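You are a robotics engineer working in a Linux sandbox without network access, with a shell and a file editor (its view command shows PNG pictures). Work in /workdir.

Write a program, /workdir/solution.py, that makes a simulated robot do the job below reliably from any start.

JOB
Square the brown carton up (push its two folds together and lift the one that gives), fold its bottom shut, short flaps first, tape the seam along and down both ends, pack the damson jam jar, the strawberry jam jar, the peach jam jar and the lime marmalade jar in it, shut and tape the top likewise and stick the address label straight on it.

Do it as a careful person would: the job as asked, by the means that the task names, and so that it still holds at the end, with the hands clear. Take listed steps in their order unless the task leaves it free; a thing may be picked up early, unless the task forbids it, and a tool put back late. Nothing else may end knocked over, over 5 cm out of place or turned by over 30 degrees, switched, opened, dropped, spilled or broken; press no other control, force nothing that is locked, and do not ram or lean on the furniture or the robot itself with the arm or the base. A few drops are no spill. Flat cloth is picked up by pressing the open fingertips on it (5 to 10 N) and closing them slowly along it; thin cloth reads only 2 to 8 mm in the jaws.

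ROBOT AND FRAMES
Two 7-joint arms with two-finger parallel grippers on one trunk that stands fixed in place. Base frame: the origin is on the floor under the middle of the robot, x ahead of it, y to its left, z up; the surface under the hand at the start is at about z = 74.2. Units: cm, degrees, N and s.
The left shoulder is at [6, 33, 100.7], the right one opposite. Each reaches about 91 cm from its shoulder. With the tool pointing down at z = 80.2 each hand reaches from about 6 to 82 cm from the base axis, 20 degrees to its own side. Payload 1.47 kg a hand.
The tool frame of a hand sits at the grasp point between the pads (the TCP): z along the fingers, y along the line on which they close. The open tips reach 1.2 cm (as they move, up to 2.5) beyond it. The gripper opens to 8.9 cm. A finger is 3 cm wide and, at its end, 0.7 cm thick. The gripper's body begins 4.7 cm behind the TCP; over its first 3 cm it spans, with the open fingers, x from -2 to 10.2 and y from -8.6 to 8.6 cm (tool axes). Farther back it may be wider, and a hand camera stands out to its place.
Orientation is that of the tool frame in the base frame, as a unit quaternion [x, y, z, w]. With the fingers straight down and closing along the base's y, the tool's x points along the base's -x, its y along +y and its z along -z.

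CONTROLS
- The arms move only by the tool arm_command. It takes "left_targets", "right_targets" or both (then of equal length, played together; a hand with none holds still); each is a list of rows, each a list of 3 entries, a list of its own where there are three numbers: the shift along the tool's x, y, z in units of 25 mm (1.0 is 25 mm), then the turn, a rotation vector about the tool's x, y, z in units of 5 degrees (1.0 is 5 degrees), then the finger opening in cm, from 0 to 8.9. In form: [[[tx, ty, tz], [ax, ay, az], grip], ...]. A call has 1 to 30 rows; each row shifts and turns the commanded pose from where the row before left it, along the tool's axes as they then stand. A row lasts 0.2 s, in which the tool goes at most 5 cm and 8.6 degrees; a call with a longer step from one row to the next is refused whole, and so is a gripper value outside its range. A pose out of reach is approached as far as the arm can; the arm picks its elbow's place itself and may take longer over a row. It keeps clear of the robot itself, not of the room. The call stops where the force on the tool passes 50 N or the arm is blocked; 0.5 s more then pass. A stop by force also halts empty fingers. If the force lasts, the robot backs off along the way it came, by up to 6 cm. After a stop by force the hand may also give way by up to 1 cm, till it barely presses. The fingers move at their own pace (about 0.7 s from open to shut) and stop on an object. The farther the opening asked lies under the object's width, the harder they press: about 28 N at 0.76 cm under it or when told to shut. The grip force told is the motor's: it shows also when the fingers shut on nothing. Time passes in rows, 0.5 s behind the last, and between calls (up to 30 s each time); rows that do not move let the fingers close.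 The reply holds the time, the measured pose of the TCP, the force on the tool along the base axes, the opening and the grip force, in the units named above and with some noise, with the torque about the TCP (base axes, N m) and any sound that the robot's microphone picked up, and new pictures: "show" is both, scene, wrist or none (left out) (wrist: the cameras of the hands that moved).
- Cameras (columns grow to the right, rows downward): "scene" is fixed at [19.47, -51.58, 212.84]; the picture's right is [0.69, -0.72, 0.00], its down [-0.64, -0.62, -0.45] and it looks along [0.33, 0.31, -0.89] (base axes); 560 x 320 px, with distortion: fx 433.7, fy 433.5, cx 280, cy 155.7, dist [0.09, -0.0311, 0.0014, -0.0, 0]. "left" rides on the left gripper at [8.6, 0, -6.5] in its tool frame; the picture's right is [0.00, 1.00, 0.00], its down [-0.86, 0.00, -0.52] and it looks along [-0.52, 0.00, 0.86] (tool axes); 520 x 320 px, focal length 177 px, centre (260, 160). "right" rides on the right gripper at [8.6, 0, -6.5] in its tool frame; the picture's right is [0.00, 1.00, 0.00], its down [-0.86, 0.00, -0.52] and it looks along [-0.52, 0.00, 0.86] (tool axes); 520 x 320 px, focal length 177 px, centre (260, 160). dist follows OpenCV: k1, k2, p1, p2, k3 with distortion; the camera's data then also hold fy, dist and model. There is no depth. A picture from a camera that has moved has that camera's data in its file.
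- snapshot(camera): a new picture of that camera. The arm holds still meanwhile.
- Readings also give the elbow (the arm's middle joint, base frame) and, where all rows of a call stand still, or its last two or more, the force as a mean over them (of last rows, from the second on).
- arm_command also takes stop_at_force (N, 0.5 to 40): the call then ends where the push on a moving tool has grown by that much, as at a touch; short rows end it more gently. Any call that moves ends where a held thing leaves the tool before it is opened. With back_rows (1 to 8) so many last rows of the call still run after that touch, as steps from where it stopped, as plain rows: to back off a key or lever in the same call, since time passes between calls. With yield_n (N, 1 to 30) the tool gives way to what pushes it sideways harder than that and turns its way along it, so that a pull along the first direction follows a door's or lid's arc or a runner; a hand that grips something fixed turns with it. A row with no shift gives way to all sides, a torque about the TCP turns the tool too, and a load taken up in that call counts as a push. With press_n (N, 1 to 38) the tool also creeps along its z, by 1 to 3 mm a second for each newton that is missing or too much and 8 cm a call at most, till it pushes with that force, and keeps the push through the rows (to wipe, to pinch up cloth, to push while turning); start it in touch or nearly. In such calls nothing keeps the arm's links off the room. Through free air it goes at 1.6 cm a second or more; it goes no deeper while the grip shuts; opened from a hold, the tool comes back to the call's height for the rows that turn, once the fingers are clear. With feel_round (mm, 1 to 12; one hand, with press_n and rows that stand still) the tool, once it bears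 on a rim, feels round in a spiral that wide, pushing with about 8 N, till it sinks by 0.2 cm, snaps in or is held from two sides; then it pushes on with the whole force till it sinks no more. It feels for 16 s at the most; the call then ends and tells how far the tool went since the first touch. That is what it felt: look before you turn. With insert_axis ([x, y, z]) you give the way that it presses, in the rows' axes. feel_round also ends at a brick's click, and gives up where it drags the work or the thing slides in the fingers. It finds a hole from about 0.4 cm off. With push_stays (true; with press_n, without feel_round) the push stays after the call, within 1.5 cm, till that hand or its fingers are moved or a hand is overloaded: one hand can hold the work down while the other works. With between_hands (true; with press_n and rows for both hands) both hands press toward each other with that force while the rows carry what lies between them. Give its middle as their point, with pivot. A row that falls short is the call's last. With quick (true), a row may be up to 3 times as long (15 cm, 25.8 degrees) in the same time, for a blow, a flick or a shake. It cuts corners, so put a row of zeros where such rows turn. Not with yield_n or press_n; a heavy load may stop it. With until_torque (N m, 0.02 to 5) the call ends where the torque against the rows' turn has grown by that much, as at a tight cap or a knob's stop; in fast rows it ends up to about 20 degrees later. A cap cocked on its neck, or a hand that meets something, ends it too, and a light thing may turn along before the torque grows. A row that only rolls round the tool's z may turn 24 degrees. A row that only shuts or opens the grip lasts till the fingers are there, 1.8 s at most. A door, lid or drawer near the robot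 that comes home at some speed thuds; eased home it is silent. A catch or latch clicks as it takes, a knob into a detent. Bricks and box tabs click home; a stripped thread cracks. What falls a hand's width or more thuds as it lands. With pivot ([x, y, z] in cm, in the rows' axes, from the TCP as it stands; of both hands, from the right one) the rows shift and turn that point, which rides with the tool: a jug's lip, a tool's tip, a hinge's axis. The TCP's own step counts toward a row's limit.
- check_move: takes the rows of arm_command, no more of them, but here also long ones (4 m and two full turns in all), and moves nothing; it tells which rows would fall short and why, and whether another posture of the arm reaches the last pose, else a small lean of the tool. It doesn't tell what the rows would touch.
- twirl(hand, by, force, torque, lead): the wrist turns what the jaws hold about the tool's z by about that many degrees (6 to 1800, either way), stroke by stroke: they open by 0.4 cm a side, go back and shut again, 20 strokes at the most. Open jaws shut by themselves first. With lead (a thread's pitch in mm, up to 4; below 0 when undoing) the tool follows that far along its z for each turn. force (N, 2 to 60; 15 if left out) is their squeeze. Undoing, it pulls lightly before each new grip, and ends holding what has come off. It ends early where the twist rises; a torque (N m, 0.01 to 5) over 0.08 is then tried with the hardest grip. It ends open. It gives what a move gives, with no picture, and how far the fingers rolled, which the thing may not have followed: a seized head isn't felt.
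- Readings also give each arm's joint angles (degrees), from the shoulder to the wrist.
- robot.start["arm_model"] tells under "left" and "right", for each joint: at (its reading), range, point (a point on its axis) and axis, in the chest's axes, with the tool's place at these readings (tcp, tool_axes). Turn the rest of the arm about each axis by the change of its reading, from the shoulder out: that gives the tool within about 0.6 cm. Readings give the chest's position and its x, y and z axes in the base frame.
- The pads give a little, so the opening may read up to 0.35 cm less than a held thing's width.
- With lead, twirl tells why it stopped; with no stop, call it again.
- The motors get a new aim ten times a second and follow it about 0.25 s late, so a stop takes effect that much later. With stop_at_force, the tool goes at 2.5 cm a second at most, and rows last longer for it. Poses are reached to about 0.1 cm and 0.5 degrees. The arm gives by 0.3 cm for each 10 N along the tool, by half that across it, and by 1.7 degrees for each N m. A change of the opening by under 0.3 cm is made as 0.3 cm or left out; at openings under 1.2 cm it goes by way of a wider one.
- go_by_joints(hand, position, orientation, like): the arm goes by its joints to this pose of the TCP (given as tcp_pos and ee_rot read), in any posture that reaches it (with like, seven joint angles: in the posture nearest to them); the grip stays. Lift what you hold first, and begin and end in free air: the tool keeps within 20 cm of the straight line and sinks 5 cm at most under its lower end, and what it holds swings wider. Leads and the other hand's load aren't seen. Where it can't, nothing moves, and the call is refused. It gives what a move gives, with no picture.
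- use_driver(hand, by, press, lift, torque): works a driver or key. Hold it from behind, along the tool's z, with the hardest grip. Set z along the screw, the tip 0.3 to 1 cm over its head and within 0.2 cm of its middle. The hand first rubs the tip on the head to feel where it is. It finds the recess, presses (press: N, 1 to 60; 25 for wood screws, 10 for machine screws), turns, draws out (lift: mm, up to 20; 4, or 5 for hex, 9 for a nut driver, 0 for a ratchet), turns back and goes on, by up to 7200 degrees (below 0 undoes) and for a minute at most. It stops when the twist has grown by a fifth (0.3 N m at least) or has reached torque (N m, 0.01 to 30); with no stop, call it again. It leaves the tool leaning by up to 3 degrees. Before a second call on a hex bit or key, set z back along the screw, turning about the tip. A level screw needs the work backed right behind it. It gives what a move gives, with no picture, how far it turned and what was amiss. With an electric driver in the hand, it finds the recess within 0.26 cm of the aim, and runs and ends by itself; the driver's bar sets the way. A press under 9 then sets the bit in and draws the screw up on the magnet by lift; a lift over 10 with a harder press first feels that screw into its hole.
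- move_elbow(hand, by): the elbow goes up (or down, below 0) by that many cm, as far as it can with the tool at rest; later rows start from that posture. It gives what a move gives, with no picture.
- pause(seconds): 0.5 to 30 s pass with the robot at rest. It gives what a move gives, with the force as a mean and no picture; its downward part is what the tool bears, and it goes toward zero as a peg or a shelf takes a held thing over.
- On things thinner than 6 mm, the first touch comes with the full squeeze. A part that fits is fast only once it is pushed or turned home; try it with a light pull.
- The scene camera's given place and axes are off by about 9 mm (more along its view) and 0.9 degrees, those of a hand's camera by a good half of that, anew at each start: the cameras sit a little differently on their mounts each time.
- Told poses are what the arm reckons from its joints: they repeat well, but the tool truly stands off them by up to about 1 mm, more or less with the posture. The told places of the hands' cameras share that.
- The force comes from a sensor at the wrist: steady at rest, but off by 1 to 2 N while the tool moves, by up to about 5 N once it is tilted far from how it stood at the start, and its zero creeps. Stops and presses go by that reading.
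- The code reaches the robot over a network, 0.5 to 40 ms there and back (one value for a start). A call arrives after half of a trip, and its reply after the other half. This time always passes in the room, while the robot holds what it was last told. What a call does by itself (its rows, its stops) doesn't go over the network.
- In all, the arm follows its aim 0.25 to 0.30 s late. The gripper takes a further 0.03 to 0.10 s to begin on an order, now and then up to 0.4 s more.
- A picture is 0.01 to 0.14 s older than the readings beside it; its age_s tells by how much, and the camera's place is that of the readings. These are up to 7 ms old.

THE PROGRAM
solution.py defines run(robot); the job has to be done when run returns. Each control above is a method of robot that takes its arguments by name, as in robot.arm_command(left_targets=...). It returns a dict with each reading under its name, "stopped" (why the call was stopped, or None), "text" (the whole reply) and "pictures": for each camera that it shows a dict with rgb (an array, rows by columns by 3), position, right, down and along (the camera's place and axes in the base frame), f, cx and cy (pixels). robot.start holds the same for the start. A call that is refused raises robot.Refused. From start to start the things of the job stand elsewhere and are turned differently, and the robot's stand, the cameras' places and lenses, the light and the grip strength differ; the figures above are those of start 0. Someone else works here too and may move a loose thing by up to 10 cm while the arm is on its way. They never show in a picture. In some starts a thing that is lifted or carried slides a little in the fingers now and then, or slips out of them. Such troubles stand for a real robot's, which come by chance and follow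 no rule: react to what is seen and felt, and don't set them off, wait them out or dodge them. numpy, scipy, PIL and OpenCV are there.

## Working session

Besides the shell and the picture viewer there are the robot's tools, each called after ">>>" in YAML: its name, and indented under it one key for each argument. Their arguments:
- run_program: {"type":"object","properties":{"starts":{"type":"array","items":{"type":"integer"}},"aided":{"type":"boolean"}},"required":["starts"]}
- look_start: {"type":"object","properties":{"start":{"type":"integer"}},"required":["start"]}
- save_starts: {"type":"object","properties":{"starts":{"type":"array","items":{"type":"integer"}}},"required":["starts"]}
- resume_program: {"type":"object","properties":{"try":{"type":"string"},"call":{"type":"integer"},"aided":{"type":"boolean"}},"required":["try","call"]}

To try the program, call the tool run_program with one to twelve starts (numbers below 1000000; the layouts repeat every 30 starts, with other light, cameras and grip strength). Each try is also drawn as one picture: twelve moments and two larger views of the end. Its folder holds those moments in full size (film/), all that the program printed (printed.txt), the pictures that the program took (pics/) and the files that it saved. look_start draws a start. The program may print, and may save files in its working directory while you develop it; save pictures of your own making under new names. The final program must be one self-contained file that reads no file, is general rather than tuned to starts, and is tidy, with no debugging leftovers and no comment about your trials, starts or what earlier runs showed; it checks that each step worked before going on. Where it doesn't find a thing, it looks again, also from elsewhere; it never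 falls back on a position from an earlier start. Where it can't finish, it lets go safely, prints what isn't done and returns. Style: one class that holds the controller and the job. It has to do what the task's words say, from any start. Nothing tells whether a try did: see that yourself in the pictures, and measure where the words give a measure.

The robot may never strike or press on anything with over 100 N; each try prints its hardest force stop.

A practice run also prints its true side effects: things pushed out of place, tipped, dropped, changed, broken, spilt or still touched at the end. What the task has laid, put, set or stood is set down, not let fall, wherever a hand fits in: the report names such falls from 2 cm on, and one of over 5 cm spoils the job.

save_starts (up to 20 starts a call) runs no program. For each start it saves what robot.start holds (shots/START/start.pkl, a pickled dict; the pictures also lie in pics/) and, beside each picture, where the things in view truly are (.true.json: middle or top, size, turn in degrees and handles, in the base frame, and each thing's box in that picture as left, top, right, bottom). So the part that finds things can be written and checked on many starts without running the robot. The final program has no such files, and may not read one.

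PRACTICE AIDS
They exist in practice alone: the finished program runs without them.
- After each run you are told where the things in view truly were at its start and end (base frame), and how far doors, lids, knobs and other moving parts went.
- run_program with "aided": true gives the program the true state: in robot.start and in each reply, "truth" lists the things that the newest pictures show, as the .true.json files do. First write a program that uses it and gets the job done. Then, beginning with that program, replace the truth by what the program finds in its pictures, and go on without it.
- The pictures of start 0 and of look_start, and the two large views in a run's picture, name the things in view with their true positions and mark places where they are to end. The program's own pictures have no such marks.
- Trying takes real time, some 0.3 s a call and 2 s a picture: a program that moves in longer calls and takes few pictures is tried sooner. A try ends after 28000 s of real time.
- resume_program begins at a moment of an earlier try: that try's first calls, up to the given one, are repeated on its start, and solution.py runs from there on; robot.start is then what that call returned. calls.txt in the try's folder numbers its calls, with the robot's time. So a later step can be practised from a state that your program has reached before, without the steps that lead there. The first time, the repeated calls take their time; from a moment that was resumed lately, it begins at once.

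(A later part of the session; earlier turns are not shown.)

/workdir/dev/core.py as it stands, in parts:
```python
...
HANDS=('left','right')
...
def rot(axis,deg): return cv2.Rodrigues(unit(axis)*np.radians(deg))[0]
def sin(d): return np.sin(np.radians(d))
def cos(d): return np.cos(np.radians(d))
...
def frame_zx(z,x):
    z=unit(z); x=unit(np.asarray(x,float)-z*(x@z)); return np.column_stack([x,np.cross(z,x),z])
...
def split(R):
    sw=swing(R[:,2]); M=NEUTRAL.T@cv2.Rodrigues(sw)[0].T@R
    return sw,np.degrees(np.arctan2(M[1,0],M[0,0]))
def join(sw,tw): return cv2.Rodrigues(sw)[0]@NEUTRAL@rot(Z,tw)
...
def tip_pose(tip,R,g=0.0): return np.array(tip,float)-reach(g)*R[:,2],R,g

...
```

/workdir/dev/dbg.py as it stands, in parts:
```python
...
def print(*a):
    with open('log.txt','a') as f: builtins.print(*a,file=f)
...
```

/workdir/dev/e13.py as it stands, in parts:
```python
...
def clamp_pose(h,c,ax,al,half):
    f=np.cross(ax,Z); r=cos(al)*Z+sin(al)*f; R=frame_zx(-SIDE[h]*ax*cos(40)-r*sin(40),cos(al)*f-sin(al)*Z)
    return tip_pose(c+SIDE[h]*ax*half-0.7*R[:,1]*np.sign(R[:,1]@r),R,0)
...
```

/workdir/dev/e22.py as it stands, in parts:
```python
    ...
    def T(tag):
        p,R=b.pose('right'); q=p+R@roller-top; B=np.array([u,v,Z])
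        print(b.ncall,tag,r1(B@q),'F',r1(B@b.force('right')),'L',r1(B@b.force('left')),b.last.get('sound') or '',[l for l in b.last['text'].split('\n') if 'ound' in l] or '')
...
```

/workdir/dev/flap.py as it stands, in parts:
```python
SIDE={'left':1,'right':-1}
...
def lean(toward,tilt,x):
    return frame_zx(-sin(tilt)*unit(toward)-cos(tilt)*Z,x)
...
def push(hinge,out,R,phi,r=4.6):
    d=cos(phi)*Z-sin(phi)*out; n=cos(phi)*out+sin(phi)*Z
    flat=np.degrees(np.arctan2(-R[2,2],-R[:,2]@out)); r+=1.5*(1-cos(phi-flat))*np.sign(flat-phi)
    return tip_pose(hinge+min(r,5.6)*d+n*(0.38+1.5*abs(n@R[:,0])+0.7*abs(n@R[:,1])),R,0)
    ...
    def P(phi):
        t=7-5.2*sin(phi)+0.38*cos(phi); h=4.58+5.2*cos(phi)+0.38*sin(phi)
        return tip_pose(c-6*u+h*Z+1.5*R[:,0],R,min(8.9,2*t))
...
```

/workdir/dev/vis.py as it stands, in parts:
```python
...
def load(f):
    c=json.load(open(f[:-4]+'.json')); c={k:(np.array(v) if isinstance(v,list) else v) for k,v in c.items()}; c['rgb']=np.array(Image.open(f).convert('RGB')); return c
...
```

```bash
cd /workdir; cat dev/e8.py dev/e10.py dev/e11.py | cut -c1-260; cat > /tmp/an.py <<'E'
exec(open('/workdir/dev/core.py').read()); exec(open('/workdir/dev/flap.py').read()); exec(open('/workdir/dev/e13.py').read().split('def turn')[0])
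S={'left':np.array([6,33,100.7]),'right':np.array([6,-33,100.7])}
def marg(h,P):
    p,R=P[:2]; W=p-24.7*R[:,2]; d=W-S[h]; n=np.linalg.norm(d); c=d@R[:,2]/n; s=np.sqrt(1-c*c)
    return np.sqrt(64.9**2-(7.6*c)**2)+7.6*s-n, n-19.5
def keys(c,beta):
    u=rot(Z,-beta)@X; v=np.cross(Z,u); K={}
    for h in HANDS:
        K['clamp'+h[0]]=[(h,clamp_pose(h,np.r_[c[:2],z],-u,a,10.4)) for a,z in((-70,83),(-30,90),(20,90),(20,82))]
    R={'left':lean(-u,45,u),'right':lean(u,0,u)}
    for h in HANDS: K['short'+h[0]]=[(h,push(c-SIDE[h]*10*u+4.2*Z,-SIDE[h]*u,R[h],p)) for p in(-18,45,118)]
    def pinch(phi):
        d=cos(phi)*Z-sin(phi)*v; n=cos(phi)*v+sin(phi)*Z; R=frame_zx(sin(60)*u-cos(60)*d,d)
        return tip_pose(c+7*v+4.58*Z+0.19*n-7*u+4.9*d,R,0)
    K['pinch']=[('left',pinch(p)) for p in(0,56)]
    K['hold']=[('left',tip_pose(c-6*u+5*Z,lean(-u,50,Z),4))]
    K['anch']=[('left',tip_pose(c+5*Z,lean(-u+v,50,Z),4))]
    def gun(s,h,psi):
        R=frame_zx(v,u*sin(psi)-Z*cos(psi)); return c+5*Z+s*u+h*Z-R@[18.1,3.3,0.4],R
    K['gun']=[('right',gun(*a)) for a in((13,4,3),(13,-5,3),(10,1,18),(0,1,25),(-11,0,60),(-11.5,-6,60),(-14,-6,35))]
    return K
for mat in((55,-13),(55,-33),(71,-13),(71,-33)):
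  for beta in(45,60,75,90):
    c=np.array([np.clip(56,mat[0]-8,mat[0]+1),min(mat[1]+7,-12),85.8])
    print(mat,beta,c[:2],' '.join('%s %d/%d'%(k,min(marg(*x)[0] for x in L),min(marg(*x)[1] for x in L)) for k,L in keys(c,beta).items()))
E
python3 /tmp/an.py
```

```text
def run(robot):
    b=Dbg(robot); N=('left wall','back wall')
    def W(tag):
        b.st(tag); print('      wall',b.tr('left wall').get('now'),b.tr('inside').get('top'),b.tr('inside').get('yaw'))
    ins=b.tr('inside'); yaw=ins['yaw']+90; Ry=rot(Z,yaw); a=Ry@Y; hh=Ry@X
    c=np.array(ins['top'])+4*hh-7*a; c[2]=75.5
    b.move(left=([45,15,105],NEUTRAL,0),right=(c+[0,0,25],Ry@NEUTRAL,7))
    b.move(right=tip_pose(c+Z*2,Ry@NEUTRAL,7)); b.move(right=tip_pose(c-Z,Ry@NEUTRAL,7),stop_at_force=4)
    goal=np.array([56,-21,75.5])
    p=b.cmd['right'][0].copy(); p[:2]=goal[:2]
    b.move(right=(p,NEUTRAL),v=1,w=3,press_n=6)
    b.shift('right',[0,0,9])
    ins=b.tr('inside'); yaw=ins['yaw']+90; Ry=rot(Z,yaw); a=Ry@Y; hh=Ry@X
    c=np.array(ins['top'])+4*hh-7*a; c[2]=74.2
    g=3.6
    def tool(t): return rot(hh,t)@Ry@NEUTRAL
    RL=tool(-25); RR=tool(28)
    A=c+17.2*a; B=c-17.2*a; off=RR[:,1]*np.sign(RR[:,1]@a)*g/2
    b.move(left=[tip_pose(A+1.5*a+Z*15,RL),tip_pose(A+1.5*a+Z*2,RL)],right=[tip_pose(B-1.2*a+off+Z*12,RR,g),tip_pose(B-1.2*a+off+Z*2,RR,g)])
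    for h in HANDS:
        b.shift(h,-3*Z,stop_at_force=3); W('floor'); b.shift(h,0.15*Z)
    for F in (15,25,31,37):
        b.move(left=(None,),right=(None,),n=6,press_n=F,between_hands=True); W('press %d'%F)
    for k in range(4):
        b.move(left=(None,),right=(b.cmd['right'][0]+1.2*Z,),n=4,press_n=F,between_hands=True); W('lift')
    b.snap('scene'); b.snap('right')
    b.move(left=(None,),right=(None,),n=3); W('plain')
def run(robot):
    b=Dbg(robot)
    def W(tag):
        b.st(tag); print('      wall',b.tr('left wall').get('now'),b.tr('right wall').get('now'),b.tr('inside').get('top'),b.tr('inside').get('yaw'))
    b.snap('scene')
    ins=b.tr('inside'); yaw=ins['yaw']+90; Ry=rot(Z,yaw); a=Ry@Y; hh=Ry@X
    c=np.array(ins['top'])+4*hh-7*a; c[2]=74.2
    def tool(t): return rot(hh,t)@Ry@NEUTRAL
    RL=tool(-10); RR=tool(-3); A=c+17.2*a; B=c-17.2*a
    b.move(left=[tip_pose(A+1.6*a+Z*12,RL),tip_pose(A+1.6*a+Z*1.2,RL)],right=[tip_pose(B-1.6*a+Z*6,RR),tip_pose(B-1.6*a+Z*1.2,RR)])
    for h in HANDS: b.shift(h,-3*Z,stop_at_force=3); b.shift(h,0.1*Z)
    b.move(left=(None,),right=(None,),n=8,press_n=12,between_hands=True); W('p12')
    b.move(left=(None,),right=(b.cmd['right'][0]+1*Z,),n=4,press_n=12,between_hands=True); W('l1')
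    b.move(left=(None,),right=(None,),n=5,press_n=22,between_hands=True); W('p22')
    b.move(left=(None,),right=(b.cmd['right'][0]+3*Z,),n=8,press_n=22,between_hands=True); W('l4')
    b.move(left=(None,),right=(None,),n=8,press_n=7,between_hands=True); W('p7')
    b.move(left=(None,),right=(None,),n=3); W('plain')
    tl=b.tip('left'); A=tl-0.9*a; A[2]=74.58; D=A-20*a
    def P(t): return D+14*(-cos(t)*a+sin(t)*Z)
    t0=np.degrees(np.arcsin((b.tip('right')[2]+0.75-74.58)/14)); print('t0',t0)
    def rp(t):
        R=tool(np.interp(t,[20,60,85,135],[-3,10,5,-30])); n=R[:,1]*np.sign(R[:,1]@a)
        return tip_pose(P(t)-n*0.95+R[:,2]*np.interp(t,[20,50],[0.75,1.4]),R)
    def lp(t): return tip_pose(tl,tool(-np.interp(t,[35,85],[10,40])))
    for t1 in (45,70,86):
        ts=np.linspace(t0,t1,5)[1:]; b.move(left=[lp(t) for t in ts],right=[rp(t) for t in ts]); W('arc %d'%t1); t0=t1
    b.move(left=(b.cmd['left'][0]+3*a+14*Z,tool(-30))); b.shift('left',10*a+8*Z); W('away')
    for t1 in (98,110,122,134):
        b.move(right=[rp(x) for x in (t1-8,t1-4,t1)]); W('arc %d'%t1)
    b.snap('scene')
    def off(t,d):
        p,R,g=rp(t); return p+d*(-cos(t)*a+sin(t)*Z),R,g
    for t1 in (122,110,98,86,74):
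        b.move(right=[off(x,0.6) for x in (t1+8,t1+4,t1)]); W('back %d'%t1)
    b.shift('right',-3*a+5*Z); W('done'); b.call('pause',seconds=10); b.snap('scene'); W('later'); b.flaps()
def run(robot):
    b=Dbg(robot); a=Y; hh=X
    def W(tag): print(tag,b.last['clock'],r1(b.tip('right')),b.last['right_contact_force'],'wall',b.tr('back wall').get('now'),b.tr('inside').get('top'))
    def tool(t): return rot(hh,t)@NEUTRAL
    D=np.array([57.2,-23.9,74.58])
    def P(t): return D+14*(-cos(t)*a+sin(t)*Z)
    def rp(t,d=0):
        R=tool(np.interp(t,[20,60,85,135],[-3,10,5,-30])); n=R[:,1]*np.sign(R[:,1]@a)
        return tip_pose(P(t)-n*0.95+R[:,2]*1.4+d*(-cos(t)*a+sin(t)*Z),R)
    b.snap('scene')
    b.move(right=rp(130.5,0.1)); W('held'); b.call('pause',seconds=8); W('held')
    b.move(right=[rp(x,d) for x,d in((126,0.6),(122,1),(118,1.4),(114,1.8),(110,2.4),(106,3.2))]); W('back')
    b.shift('right',-3*a+10*Z);W('free'); b.snap('scene'); b.flaps(); b.call('pause',seconds=20); b.snap('scene'); b.flaps()
    b.move(left=(np.array([45,0,110.]),NEUTRAL),right=(np.array([47,-14,104.]),rot(Y,-20)@NEUTRAL)); b.snap('right'); b.snap('left')
(55, -13) 45 [ 56. -12.] clampl 31/16 clampr -6/44 shortl 28/17 shortr 7/39 pinch 31/17 hold 29/21 anch 16/36 gun 25/5
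(55, -13) 60 [ 56. -12.] clampl 29/15 clampr 0/35 shortl 26/20 shortr 10/37 pinch 26/16 hold 27/23 anch 11/41 gun 31/10
(55, -13) 75 [ 56. -12.] clampl 23/14 clampr 6/27 shortl 23/26 shortr 13/36 pinch 20/18 hold 24/28 anch 5/47 gun 26/10
(55, -13) 90 [ 56. -12.] clampl 14/18 clampr 14/18 shortl 17/33 shortr 15/35 pinch 12/24 hold 18/34 anch 0/52 gun 18/6
(55, -33) 45 [ 56. -26.] clampl 19/25 clampr -8/48 shortl 18/27 shortr 8/36 pinch 21/27 hold 19/31 anch 8/43 gun 22/-3
(55, -33) 60 [ 56. -26.] clampl 21/25 clampr -3/40 shortl 17/28 shortr 11/35 pinch 19/26 hold 18/32 anch 4/48 gun 28/2
(55, -33) 75 [ 56. -26.] clampl 17/24 clampr 2/32 shortl 15/32 shortr 14/34 pinch 14/27 hold 16/35 anch 0/53 gun 34/7
(55, -33) 90 [ 56. -26.] clampl 10/25 clampr 9/24 shortl 11/38 shortr 17/32 pinch 7/31 hold 12/40 anch -6/59 gun 29/6
(71, -13) 45 [ 63. -12.] clampl 27/21 clampr -13/50 shortl 22/23 shortr 1/45 pinch 24/22 hold 23/27 anch 9/42 gun 18/10
(71, -13) 60 [ 63. -12.] clampl 23/19 clampr -7/42 shortl 20/26 shortr 4/44 pinch 20/21 hold 21/29 anch 4/48 gun 24/16
(71, -13) 75 [ 63. -12.] clampl 16/20 clampr 0/33 shortl 16/32 shortr 7/42 pinch 13/25 hold 17/34 anch 0/53 gun 22/17
(71, -13) 90 [ 63. -12.] clampl 8/25 clampr 7/24 shortl 11/40 shortr 9/41 pinch 6/31 hold 12/40 anch -6/58 gun 14/13
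(71, -33) 45 [ 63. -26.] clampl 16/31 clampr -15/54 shortl 13/31 shortr 2/43 pinch 17/32 hold 14/36 anch 2/49 gun 15/3
(71, -33) 60 [ 63. -26.] clampl 16/29 clampr -10/47 shortl 12/33 shortr 4/42 pinch 13/30 hold 13/37 anch -1/54 gun 22/8
(71, -33) 75 [ 63. -26.] clampl 11/28 clampr -3/38 shortl 9/37 shortr 7/40 pinch 8/32 hold 10/41 anch -6/59 gun 28/13
(71, -33) 90 [ 63. -26.] clampl 3/31 clampr 3/29 shortl 5/44 shortr 10/39 pinch 1/36 hold 6/46 anch -12/65 gun 24/13
```

```bash
cd /workdir; sed -n '1,200p' dev/lib0.py | cut -c1-220 | grep -n -A32 "def call" | head -90; cat runs/020_start0/log.txt | cut -c1-200 | head -50; python3 - <<'E'
import pickle,json,glob
st=pickle.load(open('/workdir/shots/0/start.pkl','rb')); print(st['arm_model']['right']['range'],st['arm_model']['left']['range']); print(st.keys())
for s in range(0,30,3):
    st=pickle.load(open(f'/workdir/shots/{s}/start.pkl','rb')); T=json.load(open(glob.glob(f'/workdir/shots/{s}/pics/*scene.true.json')[0])); T=T['things'] if isinstance(T,dict) else T
    print(s,st['chest position'],st['right_tcp_pos'],st['left_tcp_pos'],[t['foot_top_z'] for t in T if 'label' in t['name'] or 'peach' in t['name']])
E
```

```text
7 p12 L [57.2,-2.7,74.3] F [-1.2,12.5,3.5] w0.0 R [56.8,-38.5,74.3] F [-0.4,-12.0,0.3] w0.0
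      wall 2.0 None [53.0, -13.1, 81.5] -91.0
8 l1 L [57.2,-2.7,74.3] F [-0.4,11.7,2.8] w0.0 R [56.8,-38.4,75.3] F [0.2,-11.6,0.1] w0.0
      wall 2.0 None [53.0, -12.8, 81.8] -91.0
9 p22 L [57.4,-2.7,74.3] F [-2.4,21.9,6.7] w0.0 R [56.7,-38.4,75.3] F [-0.3,-21.7,0.8] w0.0
      wall 2.0 None [53.2, -12.8, 81.8] -91.0
10 l4 L [57.4,-3.0,74.4] F [0.2,19.8,5.8] w0.0 R [56.8,-37.9,78.5] F [0.1,-16.3,3.7] w0.0
      wall 19.5 None [53.2, -13.3, 81.5] -91.0
11 p7 L [57.2,-3.0,74.3] F [1.1,6.9,2.6] w0.0 R [56.8,-38.1,78.3] F [-0.5,-7.3,1.4] w0.0
      wall 18.9 None [53.0, -13.4, 81.5] -91.0
12 plain L [57.2,-3.0,74.3] F [1.2,7.0,2.5] w0.0 R [56.8,-38.1,78.3] F [-0.4,-7.4,1.4] w0.0
      wall 18.9 None [53.0, -13.4, 81.5] -91.0
t0 18.81075050260461
13 arc 45 L [57.2,-3.0,74.3] F [1.0,6.8,0.7] w0.0 R [57.3,-34.8,83.4] F [-0.8,-8.2,4.7] w0.0
      wall 44.2 None [53.2, -13.6, 81.5] -90.0
14 arc 70 L [57.2,-3.1,74.3] F [0.5,7.2,2.8] w0.0 R [57.4,-29.3,86.8] F [-0.3,-5.2,8.2] w0.0
      wall 72.2 None [53.2, -13.9, 81.7] -90.0
15 arc 86 L [57.1,-3.2,74.4] F [0.7,4.9,2.5] w0.0 R [57.3,-25.4,87.6] F [0.1,-2.5,6.5] w0.0
      wall 90.2 None [53.2, -14.1, 81.8] -90.0
17 away L [57.0,9.9,95.9] F [-0.1,-0.1,0.4] w0.0 R [57.3,-25.4,87.6] F [0.2,-2.0,6.3] w0.0
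      wall 89.3 None [53.1, -14.0, 81.5] -89.0
18 arc 98 L [57.0,9.9,95.9] F [-0.3,0.0,0.5] w0.0 R [57.3,-22.6,87.5] F [1.0,-0.9,4.1] w0.0
      wall 101.5 None [53.1, -14.0, 81.5] -89.0
19 arc 110 L [57.0,9.9,95.9] F [-0.2,-0.1,0.4] w0.0 R [57.2,-19.9,86.9] F [0.8,-0.3,2.8] w0.0
      wall 113.9 None [53.1, -14.0, 81.5] -89.0
20 arc 122 L [57.0,9.9,95.9] F [-0.4,-0.1,0.5] w0.0 R [57.1,-17.5,85.7] F [0.2,0.7,2.8] w0.0
      wall 125.7 None [53.0, -14.0, 81.5] -90.0
21 arc 134 L [57.0,9.8,95.9] F [-0.3,-0.1,0.3] w0.0 R [57.2,-15.4,84.5] F [-1.3,-3.0,10.5] w0.0
      wall 135.0 None [53.1, -13.7, 81.5] -90.0
23 back 122 L [57.0,9.8,95.9] F [-0.2,0.1,0.3] w0.0 R [57.1,-17.2,86.0] F [0.6,0.3,1.4] w0.0
      wall 123.1 123.1 [53.0, -13.2, 81.5] -90.0
24 back 110 L [57.0,9.9,95.9] F [-0.3,-0.1,0.3] w0.0 R [57.1,-19.7,87.2] F [0.2,0.0,1.3] w0.0
      wall 110.4 110.4 [53.0, -13.1, 81.5] -90.0
25 back 98 L [57.0,9.8,95.9] F [-0.3,0.1,0.4] w0.0 R [57.2,-22.6,87.7] F [0.1,-0.6,0.1] w0.0
      wall 97.6 97.6 [53.0, -13.0, 81.5] -90.0
26 back 86 L [57.0,9.8,95.9] F [-0.2,0.1,0.4] w0.0 R [57.1,-25.4,87.6] F [0.1,-0.6,0.0] w0.0
      wall 85.3 85.3 [53.0, -13.0, 81.5] -90.0
27 back 74 L [57.0,9.8,95.9] F [-0.1,0.2,0.4] w0.0 R [57.2,-28.3,87.1] F [-0.3,0.0,-0.2] w0.0
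      wall 76.8 76.8 [53.0, -13.0, 81.5] -90.0
28 done L [57.0,9.8,95.9] F [-0.1,0.1,0.3] w0.0 R [57.2,-31.3,92.0] F [0.1,-0.2,-0.3] w0.0
      wall 76.7 76.7 [53.0, -13.0, 81.5] -90.0
30 later L [57.0,9.8,95.9] F [-0.2,0.1,0.3] w0.0 R [57.2,-31.4,92.0] F [-0.2,-0.4,0.2] w0.0
      wall 76.7 None [53.0, -13.0, 81.5] -90.0
   flaps {'left': 0.0, 'right': None, 'front': None, 'back': 0.0} wall 76.7 None inside [53.0, -13.0, 81.5] -90.0
[[-175.0, 175.0], [-116.0, 118.0], [-175.0, 175.0], [-3.0, 181.0], [-175.0, 175.0], [-95.0, 178.0], [-175.0, 175.0]] [[-175.0, 175.0], [-116.0, 118.0], [-175.0, 175.0], [-3.0, 181.0], [-175.0, 175.0], [-95.0, 178.0], [-175.0, 175.0]]
dict_keys(['stopped', 'text', 'clock', 'left_tcp_pos', 'left_ee_rot', 'left_contact_force', 'left_torque', 'left_gripper_width', 'left_finger_force', 'left_joint angles', 'left_elbow', 'right_tcp_pos', 'right_ee_rot', 'right_contact_force', 'right_torque', 'right_gripper_width', 'right_finger_force', 'right_joint angles', 'right_elbow', 'chest position', 'chest axes', 'pictures', 'arm_model'])
0 [0.01, 0.0, 100.69] [44.43, -12.96, 104.95] [39.82, 23.61, 107.85] [[74.0, 80.2], [81.4, 81.6]]
3 [0.01, -0.0, 100.71] [44.42, -12.84, 106.26] [48.46, 20.44, 98.59] [[74.0, 80.2], [81.4, 81.6], [74.0, 81.5]]
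6 [-0.02, 0.01, 100.7] [45.31, -9.78, 100.08] [37.88, 26.68, 109.25] [[73.9, 80.5], [81.4, 81.6]]
9 [-0.0, 0.0, 100.69] [43.37, -25.27, 105.2] [37.7, 10.58, 108.04] [[74.0, 80.2], [81.4, 81.6]]
12 [-0.01, -0.0, 100.69] [42.23, -18.99, 101.49] [41.9, 19.56, 105.28] [[74.0, 80.2], [81.4, 81.6]]
15 [-0.0, -0.0, 100.7] [37.37, -27.25, 106.72] [37.29, 12.02, 109.19] [[74.0, 80.2], [81.4, 81.6]]
18 [0.0, 0.0, 100.72] [39.03, -24.87, 106.95] [38.41, 7.65, 107.28] [[74.0, 80.2], [81.4, 81.6]]
21 [-0.01, -0.0, 100.71] [37.97, -9.69, 108.95] [32.39, 63.14, 105.89] [[74.0, 80.2], [81.4, 81.6]]
24 [-0.02, 0.03, 100.71] [44.11, -13.99, 102.59] [41.6, 20.24, 106.56] [[74.0, 80.2], [81.4, 81.6]]
27 [0.01, 0.02, 100.7] [37.86, -10.03, 107.83] [37.64, 26.95, 109.23] [[74.0, 80.2], [81.4, 81.6]]
```

View /workdir/v/all_scene1.png

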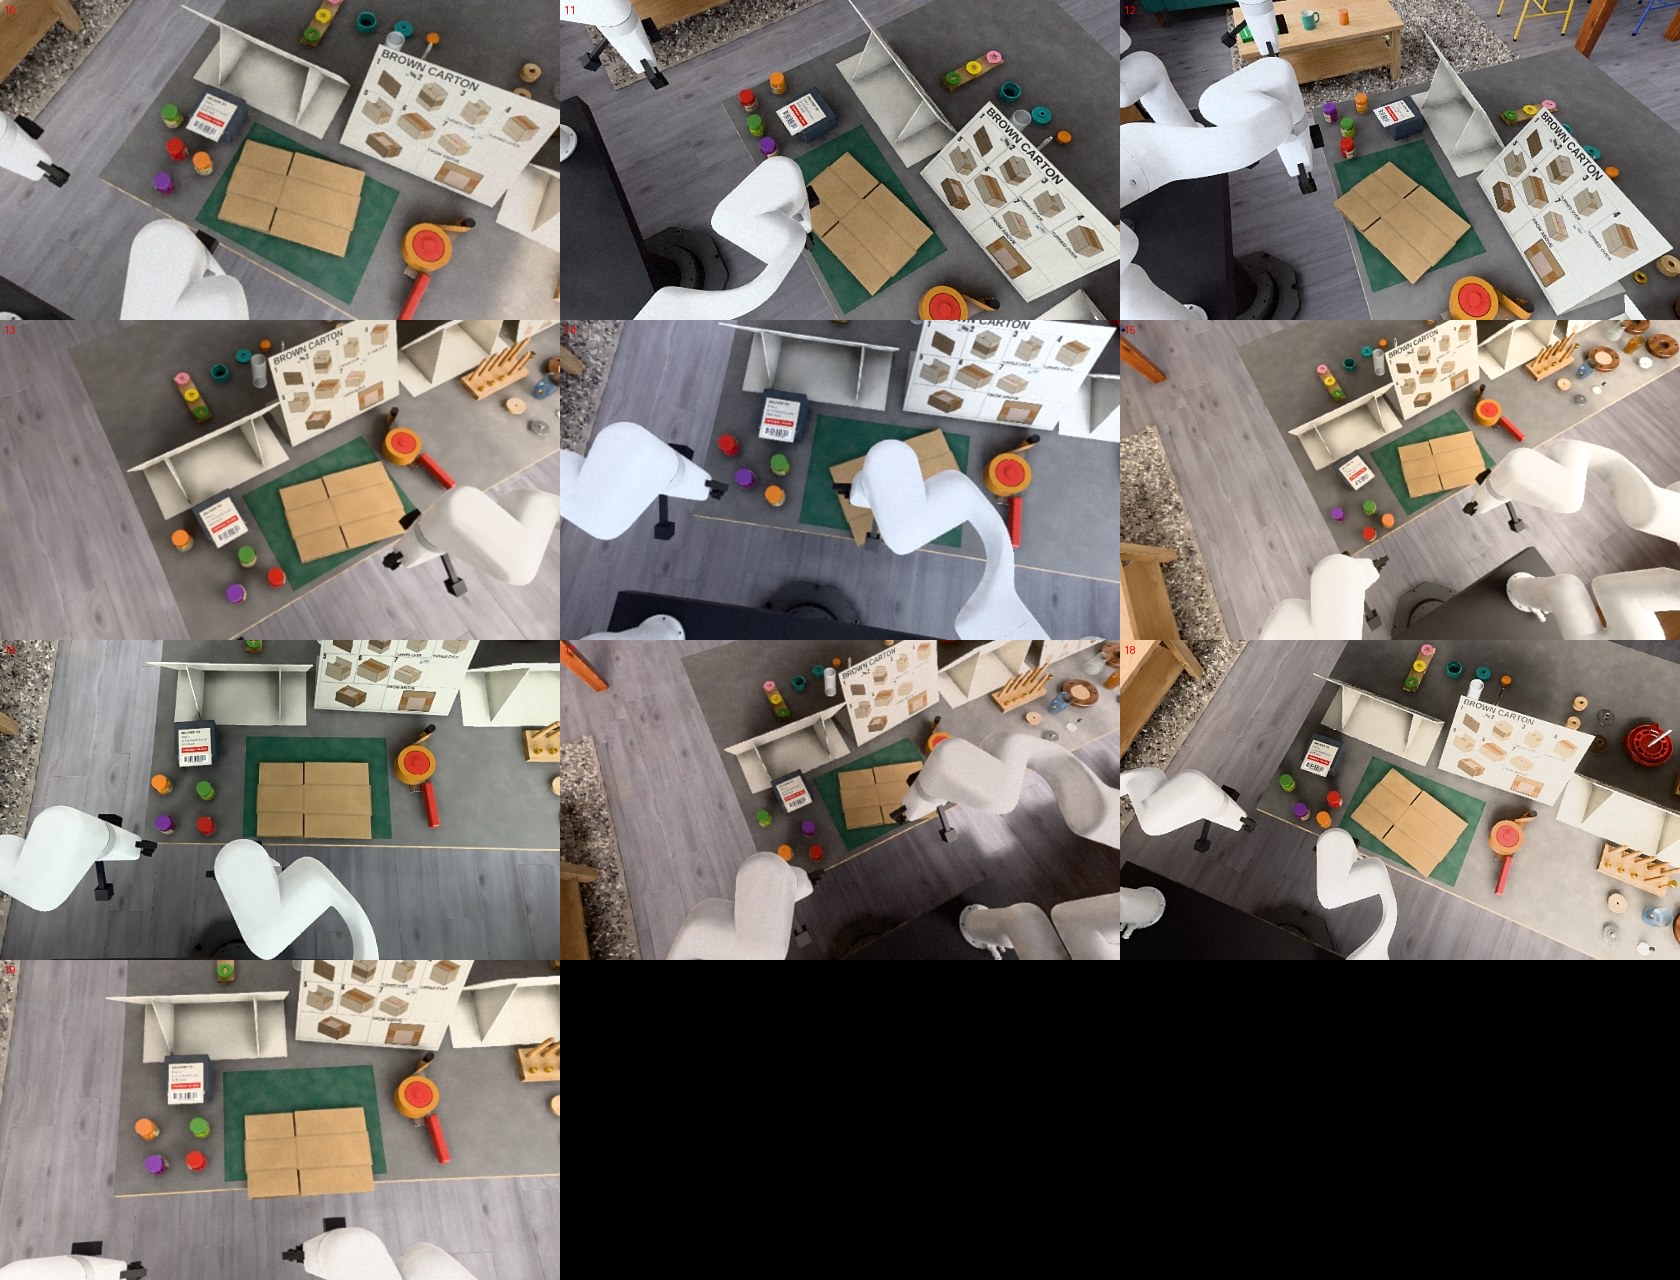

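```bash
cd /workdir; grep -n "cmd" dev/lib0.py | cut -c1-240; cat runs/023_start0/log.txt | cut -c1-160; cat runs/025_start0/log.txt | cut -c1-220 | head -24; cat runs/029_start0/log.txt | cut -c1-220 | grep -v box
```

```text
20:        s.r=robot; s.last=robot.start; s.cmd={}; s.grip={}
22:            s.cmd[h]=s.pose(h); s.grip[h]=min(8.9,s.last[h+'_gripper_width'])
36:            a={h+'_targets':s.rows(*s.cmd[h],v[i:i+30]) for h,v in paths.items()}
40:                s.cmd[h]=(q,Q)
41:                if rep['stopped'] or 'press_n' in kw or 'yield_n' in kw or np.linalg.norm(s.pose(h)[0]-q)>1.0: s.cmd[h]=s.pose(h)
46:        p0,R0=start or s.cmd[h]
55:        s.take(s.r.go_by_joints(hand=h,position=[float(x) for x in p],orientation=Rot.from_matrix(R).as_quat().tolist(),**kw)); s.cmd[h]=s.pose(h)
held 41.6 [57.2, -15.8, 84.4] [-0.2, 1.7, 7.9] wall 45.0 [53.1, -14.1, 81.5]
held 50.1 [57.2, -15.8, 84.4] [0.3, 1.9, 7.8] wall 45.0 [53.1, -14.1, 81.5]
back 51.9 [57.1, -20.1, 89.3] [-0.3, -0.3, 0.2] wall 87.0 [53.0, -12.6, 81.5]
free 53.1 [57.2, -23.2, 99.3] [0.1, -0.1, 0.1] wall 88.4 [53.0, -12.6, 81.5]
   flaps {'left': 0.0, 'right': -0.0, 'front': None, 'back': 0.0} wall 91.6 91.6 inside None None
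   flaps {'left': 0.0, 'right': -0.0, 'front': None, 'back': 0.0} wall 91.6 91.6 inside None None
2 pre L [57.4,0.8,82.8] F [0.4,-0.4,0.4] w0.0 [-15,32,37,130,142,48,-166] R [57.4,-25.8,82.8] F [1.2,-0.5,0.5] w0.0 [106,-42,-121,135,90,40,-149]
4 clamp L [57.6,-2.0,82.9] F [-0.1,9.9,5.9] w0.0 R [57.6,-23.1,82.9] F [0.2,-10.4,2.3] w0.0
half 10.109937565421978 [ 57.06 -12.53  83.09]
5 turned L [57.3,-4.5,89.3] F [-0.6,8.9,0.2] w0.0 [-6,37,32,93,41,56,4] R [57.3,-25.5,89.5] F [0.1,-9.7,0.3] w0.0 [132,-39,-134,95,21,77,-4]
7 down L [57.4,-4.5,85.1] F [-0.4,10.3,1.9] w0.0 R [57.4,-25.5,85.4] F [1.1,-10.4,4.5] w0.0
   box  lbo=0.0 rbo=-0.0 lw=87.5 rw=87.5 fbo=0.1 babo=0.0 baw=92.5 lt=0.0 rt=-0.0 | front[48.5,-14.9,85.8] lw[55.4,-4.7,85.8] rw[56.0,-25.1,85.8] baw[62.9,-15.0,85.8] in [55.7, -14.6, 89.8] -88.0
14 pinch L [42.1,17.9,102.5] F [0.0,0.2,0.1] w0.0 [-14,-20,31,120,11,77,12] R [48.5,-14.8,93.3] F [-0.1,-0.4,0.3] w0.4 [129,2,-107,119,3,61,110]
15 swivelled L [42.1,17.9,102.5] F [0.1,0.2,0.1] w0.0 [-14,-20,31,120,11,77,12] R [53.2,-23.6,93.3] F [-0.1,-0.2,0.4] w0.4 [130,-6,-117,114,-6,62,38]
   box  fbo=0.0 lbo=0.0 rbo=-0.0 babo=0.0 lw=83.5 rw=83.5 baw=96.5 ft=0.6 lt=0.0 | front[53.3,-23.6,85.8] lw[47.5,-13.4,85.8] rw[66.2,-21.3,85.8] baw[60.3,-11.1,85.8] in [56.1, -17.0, 89.8] -23.0
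20 ready L [45.1,-10.8,94.0] F [0.6,0.0,0.0] w0.0 [-44,-30,97,137,7,-2,34] R [62.9,-22.3,94.5] F [-0.1,-0.5,0.2] w8.8 [154,-28,-133,89,-21,71,136]
21 short L [50.4,-13.3,93.6] F [-5.9,3.3,6.8] w0.0 R [58.1,-20.5,94.3] F [5.3,-3.1,1.8] w8.9
   box  lbo=39.6 rbo=32.7 fbo=-5.9 lw=79.1 babo=-4.0 rw=79.1 baw=100.9 lt=0.0 ft=0.6 | front[52.1,-22.9,85.8] lw[47.5,-12.5,85.8] rw[65.5,-22.0,85.8] baw[60.9,-11.6,85.8] in [55.4, -16.6, 89.8] -27.0
23 short L [51.4,-13.5,92.7] F [-6.1,4.2,18.9] w0.0 R [56.8,-20.0,93.1] F [4.8,-4.6,3.4] w8.9
   box  lbo=62.6 fbo=-8.0 rbo=55.8 lw=83.3 babo=-5.6 rw=83.3 baw=96.7 lt=0.0 ft=-0.0 | front[52.6,-23.2,85.8] lw[47.8,-12.4,85.8] rw[65.7,-22.3,85.8] baw[60.9,-11.5,85.8] in [56.1, -16.9, 89.8] -29.0
25 both L [51.5,-13.3,92.2] F [-2.6,3.7,10.7] w0.0 R [56.4,-19.6,91.1] F [6.7,-6.8,14.5] w9.1
   box  lbo=74.8 fbo=-4.7 rbo=77.0 lw=86.2 babo=-6.1 baw=93.8 rw=86.2 ft=-0.8 lt=0.0 | front[52.7,-23.2,85.8] lw[47.7,-12.2,85.8] baw[60.5,-11.1,85.8] rw[65.5,-22.1,85.8] in [56.2, -16.9, 89.8] -29.0
27 round L [55.1,-5.7,94.1] F [-3.7,3.9,2.6] w0.0 [-77,-21,115,131,-1,-8,26] R [55.9,-19.2,90.4] F [1.6,-2.2,6.5] w9.0 [149,-18,-129,110,-16,59,139]
28 left long L [53.4,-10.4,95.2] F [-0.3,7.0,4.4] w0.0 R [55.8,-19.4,90.3] F [-0.4,-4.7,6.0] w9.0
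   box  rbo=86.2 babo=16.6 fbo=-1.3 lbo=79.5 baw=92.1 rw=87.9 lw=87.9 ft=4.2 bat=-1.4 | front[52.4,-25.3,85.8] baw[58.0,-12.0,85.8] rw[64.7,-22.3,85.8] lw[45.7,-15.0,85.8] in [54.9, -18.6, 89.8] -21.0
30 left long L [52.6,-12.9,93.4] F [1.6,10.3,19.8] w0.0 R [55.7,-19.5,90.2] F [-1.6,-7.8,5.1] w9.0
   box  babo=31.1 rbo=88.2 lbo=80.0 baw=92.8 fbo=-1.3 rw=87.2 lw=87.2 bat=-7.7 ft=13.7 | front[52.0,-27.1,85.7] baw[57.1,-13.7,85.8] rw[64.2,-23.5,85.7] lw[44.9,-17.2,85.7] in [54.2, -20.3, 89.7] -18.0
  !! 32 stopped in row 3 (right hand): the held thing left the tool; the commanded pose is now the measured one [] [[148.3, -13.9, -128.5, 106.6, -11.7, 65.7, 136.0]]
   box  babo=23.7 rbo=87.9 lbo=76.7 fbo=-1.3 baw=92.7 lw=87.3 rw=87.3 bat=-1.4 lt=0.0 | front[52.1,-28.1,85.8] baw[56.9,-14.5,85.8] lw[44.7,-18.3,85.8] rw[64.3,-24.2,85.8] in [54.2, -21.2, 89.8] -17.0
  !! 34 stopped in row 8 (right hand): the force on the tool passed its limit at 53 N (the readings are from after the stop); the commanded pose is now the me [] [[138.8, -12.0, -129.2, 102.2, -11.0, 69.3, 125.9]]
3 both L [47.2,-5.3,98.9] F [0.9,-0.3,0.1] w3.5 R [55.5,-19.4,90.0] F [0.2,-0.7,2.4] w7.6
6 pinch L [52.8,-7.7,95.3] F [1.5,-1.4,0.3] w0.4 [-82,-14,121,119,-123,8,142] R [55.5,-19.3,90.0] F [-0.4,0.7,2.1] w7.6 [150,-15,-131,111,-14,58,138]
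8 left 20 L [52.2,-9.3,95.0] F [1.1,1.1,2.6] w0.4 T [-0.14,0.34,-0.02] [-70,-21,113,121,-93,17,105] R [55.5,-19.4,90.0] F [0.1,-0.7,2.2] w7.6 T [0.06,0.0,0.01] [150,-16,-131,111,-14,58,138]
10 left 40 L [51.5,-10.7,94.2] F [2.3,0.5,2.8] w0.4 T [-0.07,0.13,0.09] [-67,-29,117,118,-81,28,85] R [55.5,-19.4,90.0] F [-0.7,-0.3,2.0] w7.6 T [0.03,0.01,0.01] [150,-15,-131,111,-14,58,138]
12 left 56 L [51.1,-11.6,93.2] F [1.6,0.7,1.6] w0.4 T [-0.1,0.1,0.28] [-68,-36,121,114,-77,36,73] R [55.5,-19.4,90.0] F [0.1,-0.9,2.2] w7.6 T [0.06,0.01,-0.02] [150,-16,-131,111,-14,58,138]
17 ready L [51.2,-11.7,93.2] F [0.8,0.5,1.7] w0.4 [-68,-36,121,114,-77,36,74] R [50.3,-26.0,95.0] F [0.1,-0.1,-0.1] w0.0 [139,14,-144,131,38,57,88]
19 right 30 L [51.4,-11.2,93.2] F [2.5,4.6,0.4] w0.4 T [-0.02,0.06,0.39] R [52.5,-21.7,95.6] F [-1.5,-6.5,1.0] w0.0 T [0.05,-0.05,0.0]
21 right 75 L [51.3,-11.2,93.2] F [1.9,4.5,0.4] w0.4 T [-0.01,0.05,0.32] R [53.7,-18.6,92.6] F [-0.4,-4.9,4.3] w0.0 T [-0.03,0.01,0.01]
23 right held L [51.3,-11.4,93.2] F [2.1,3.5,0.9] w0.4 R [59.7,-20.8,91.1] F [-1.8,-3.8,7.9] w0.0
29 over L [51.7,-15.2,96.6] F [0.7,-0.3,0.0] w8.9 [-85,-23,127,115,-41,5,69] R [59.8,-20.7,91.1] F [0.5,-1.8,7.1] w0.0 [144,-11,-137,117,20,42,104]
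31 hold L [51.9,-15.1,94.7] F [2.0,0.3,4.4] w5.4 R [59.7,-20.7,91.1] F [-0.4,-2.2,7.1] w0.0
33 hold L [51.9,-15.3,91.9] F [3.0,-0.7,6.7] w3.6 R [59.7,-20.7,91.1] F [-0.3,-1.9,7.1] w0.0
35 free L [51.8,-15.3,91.9] F [2.5,-0.8,7.0] w3.6 [-82,-29,123,117,-45,0,77] R [55.6,-29.9,102.6] F [-0.4,-0.3,0.4] w0.0 [129,5,-138,111,30,68,93]
```

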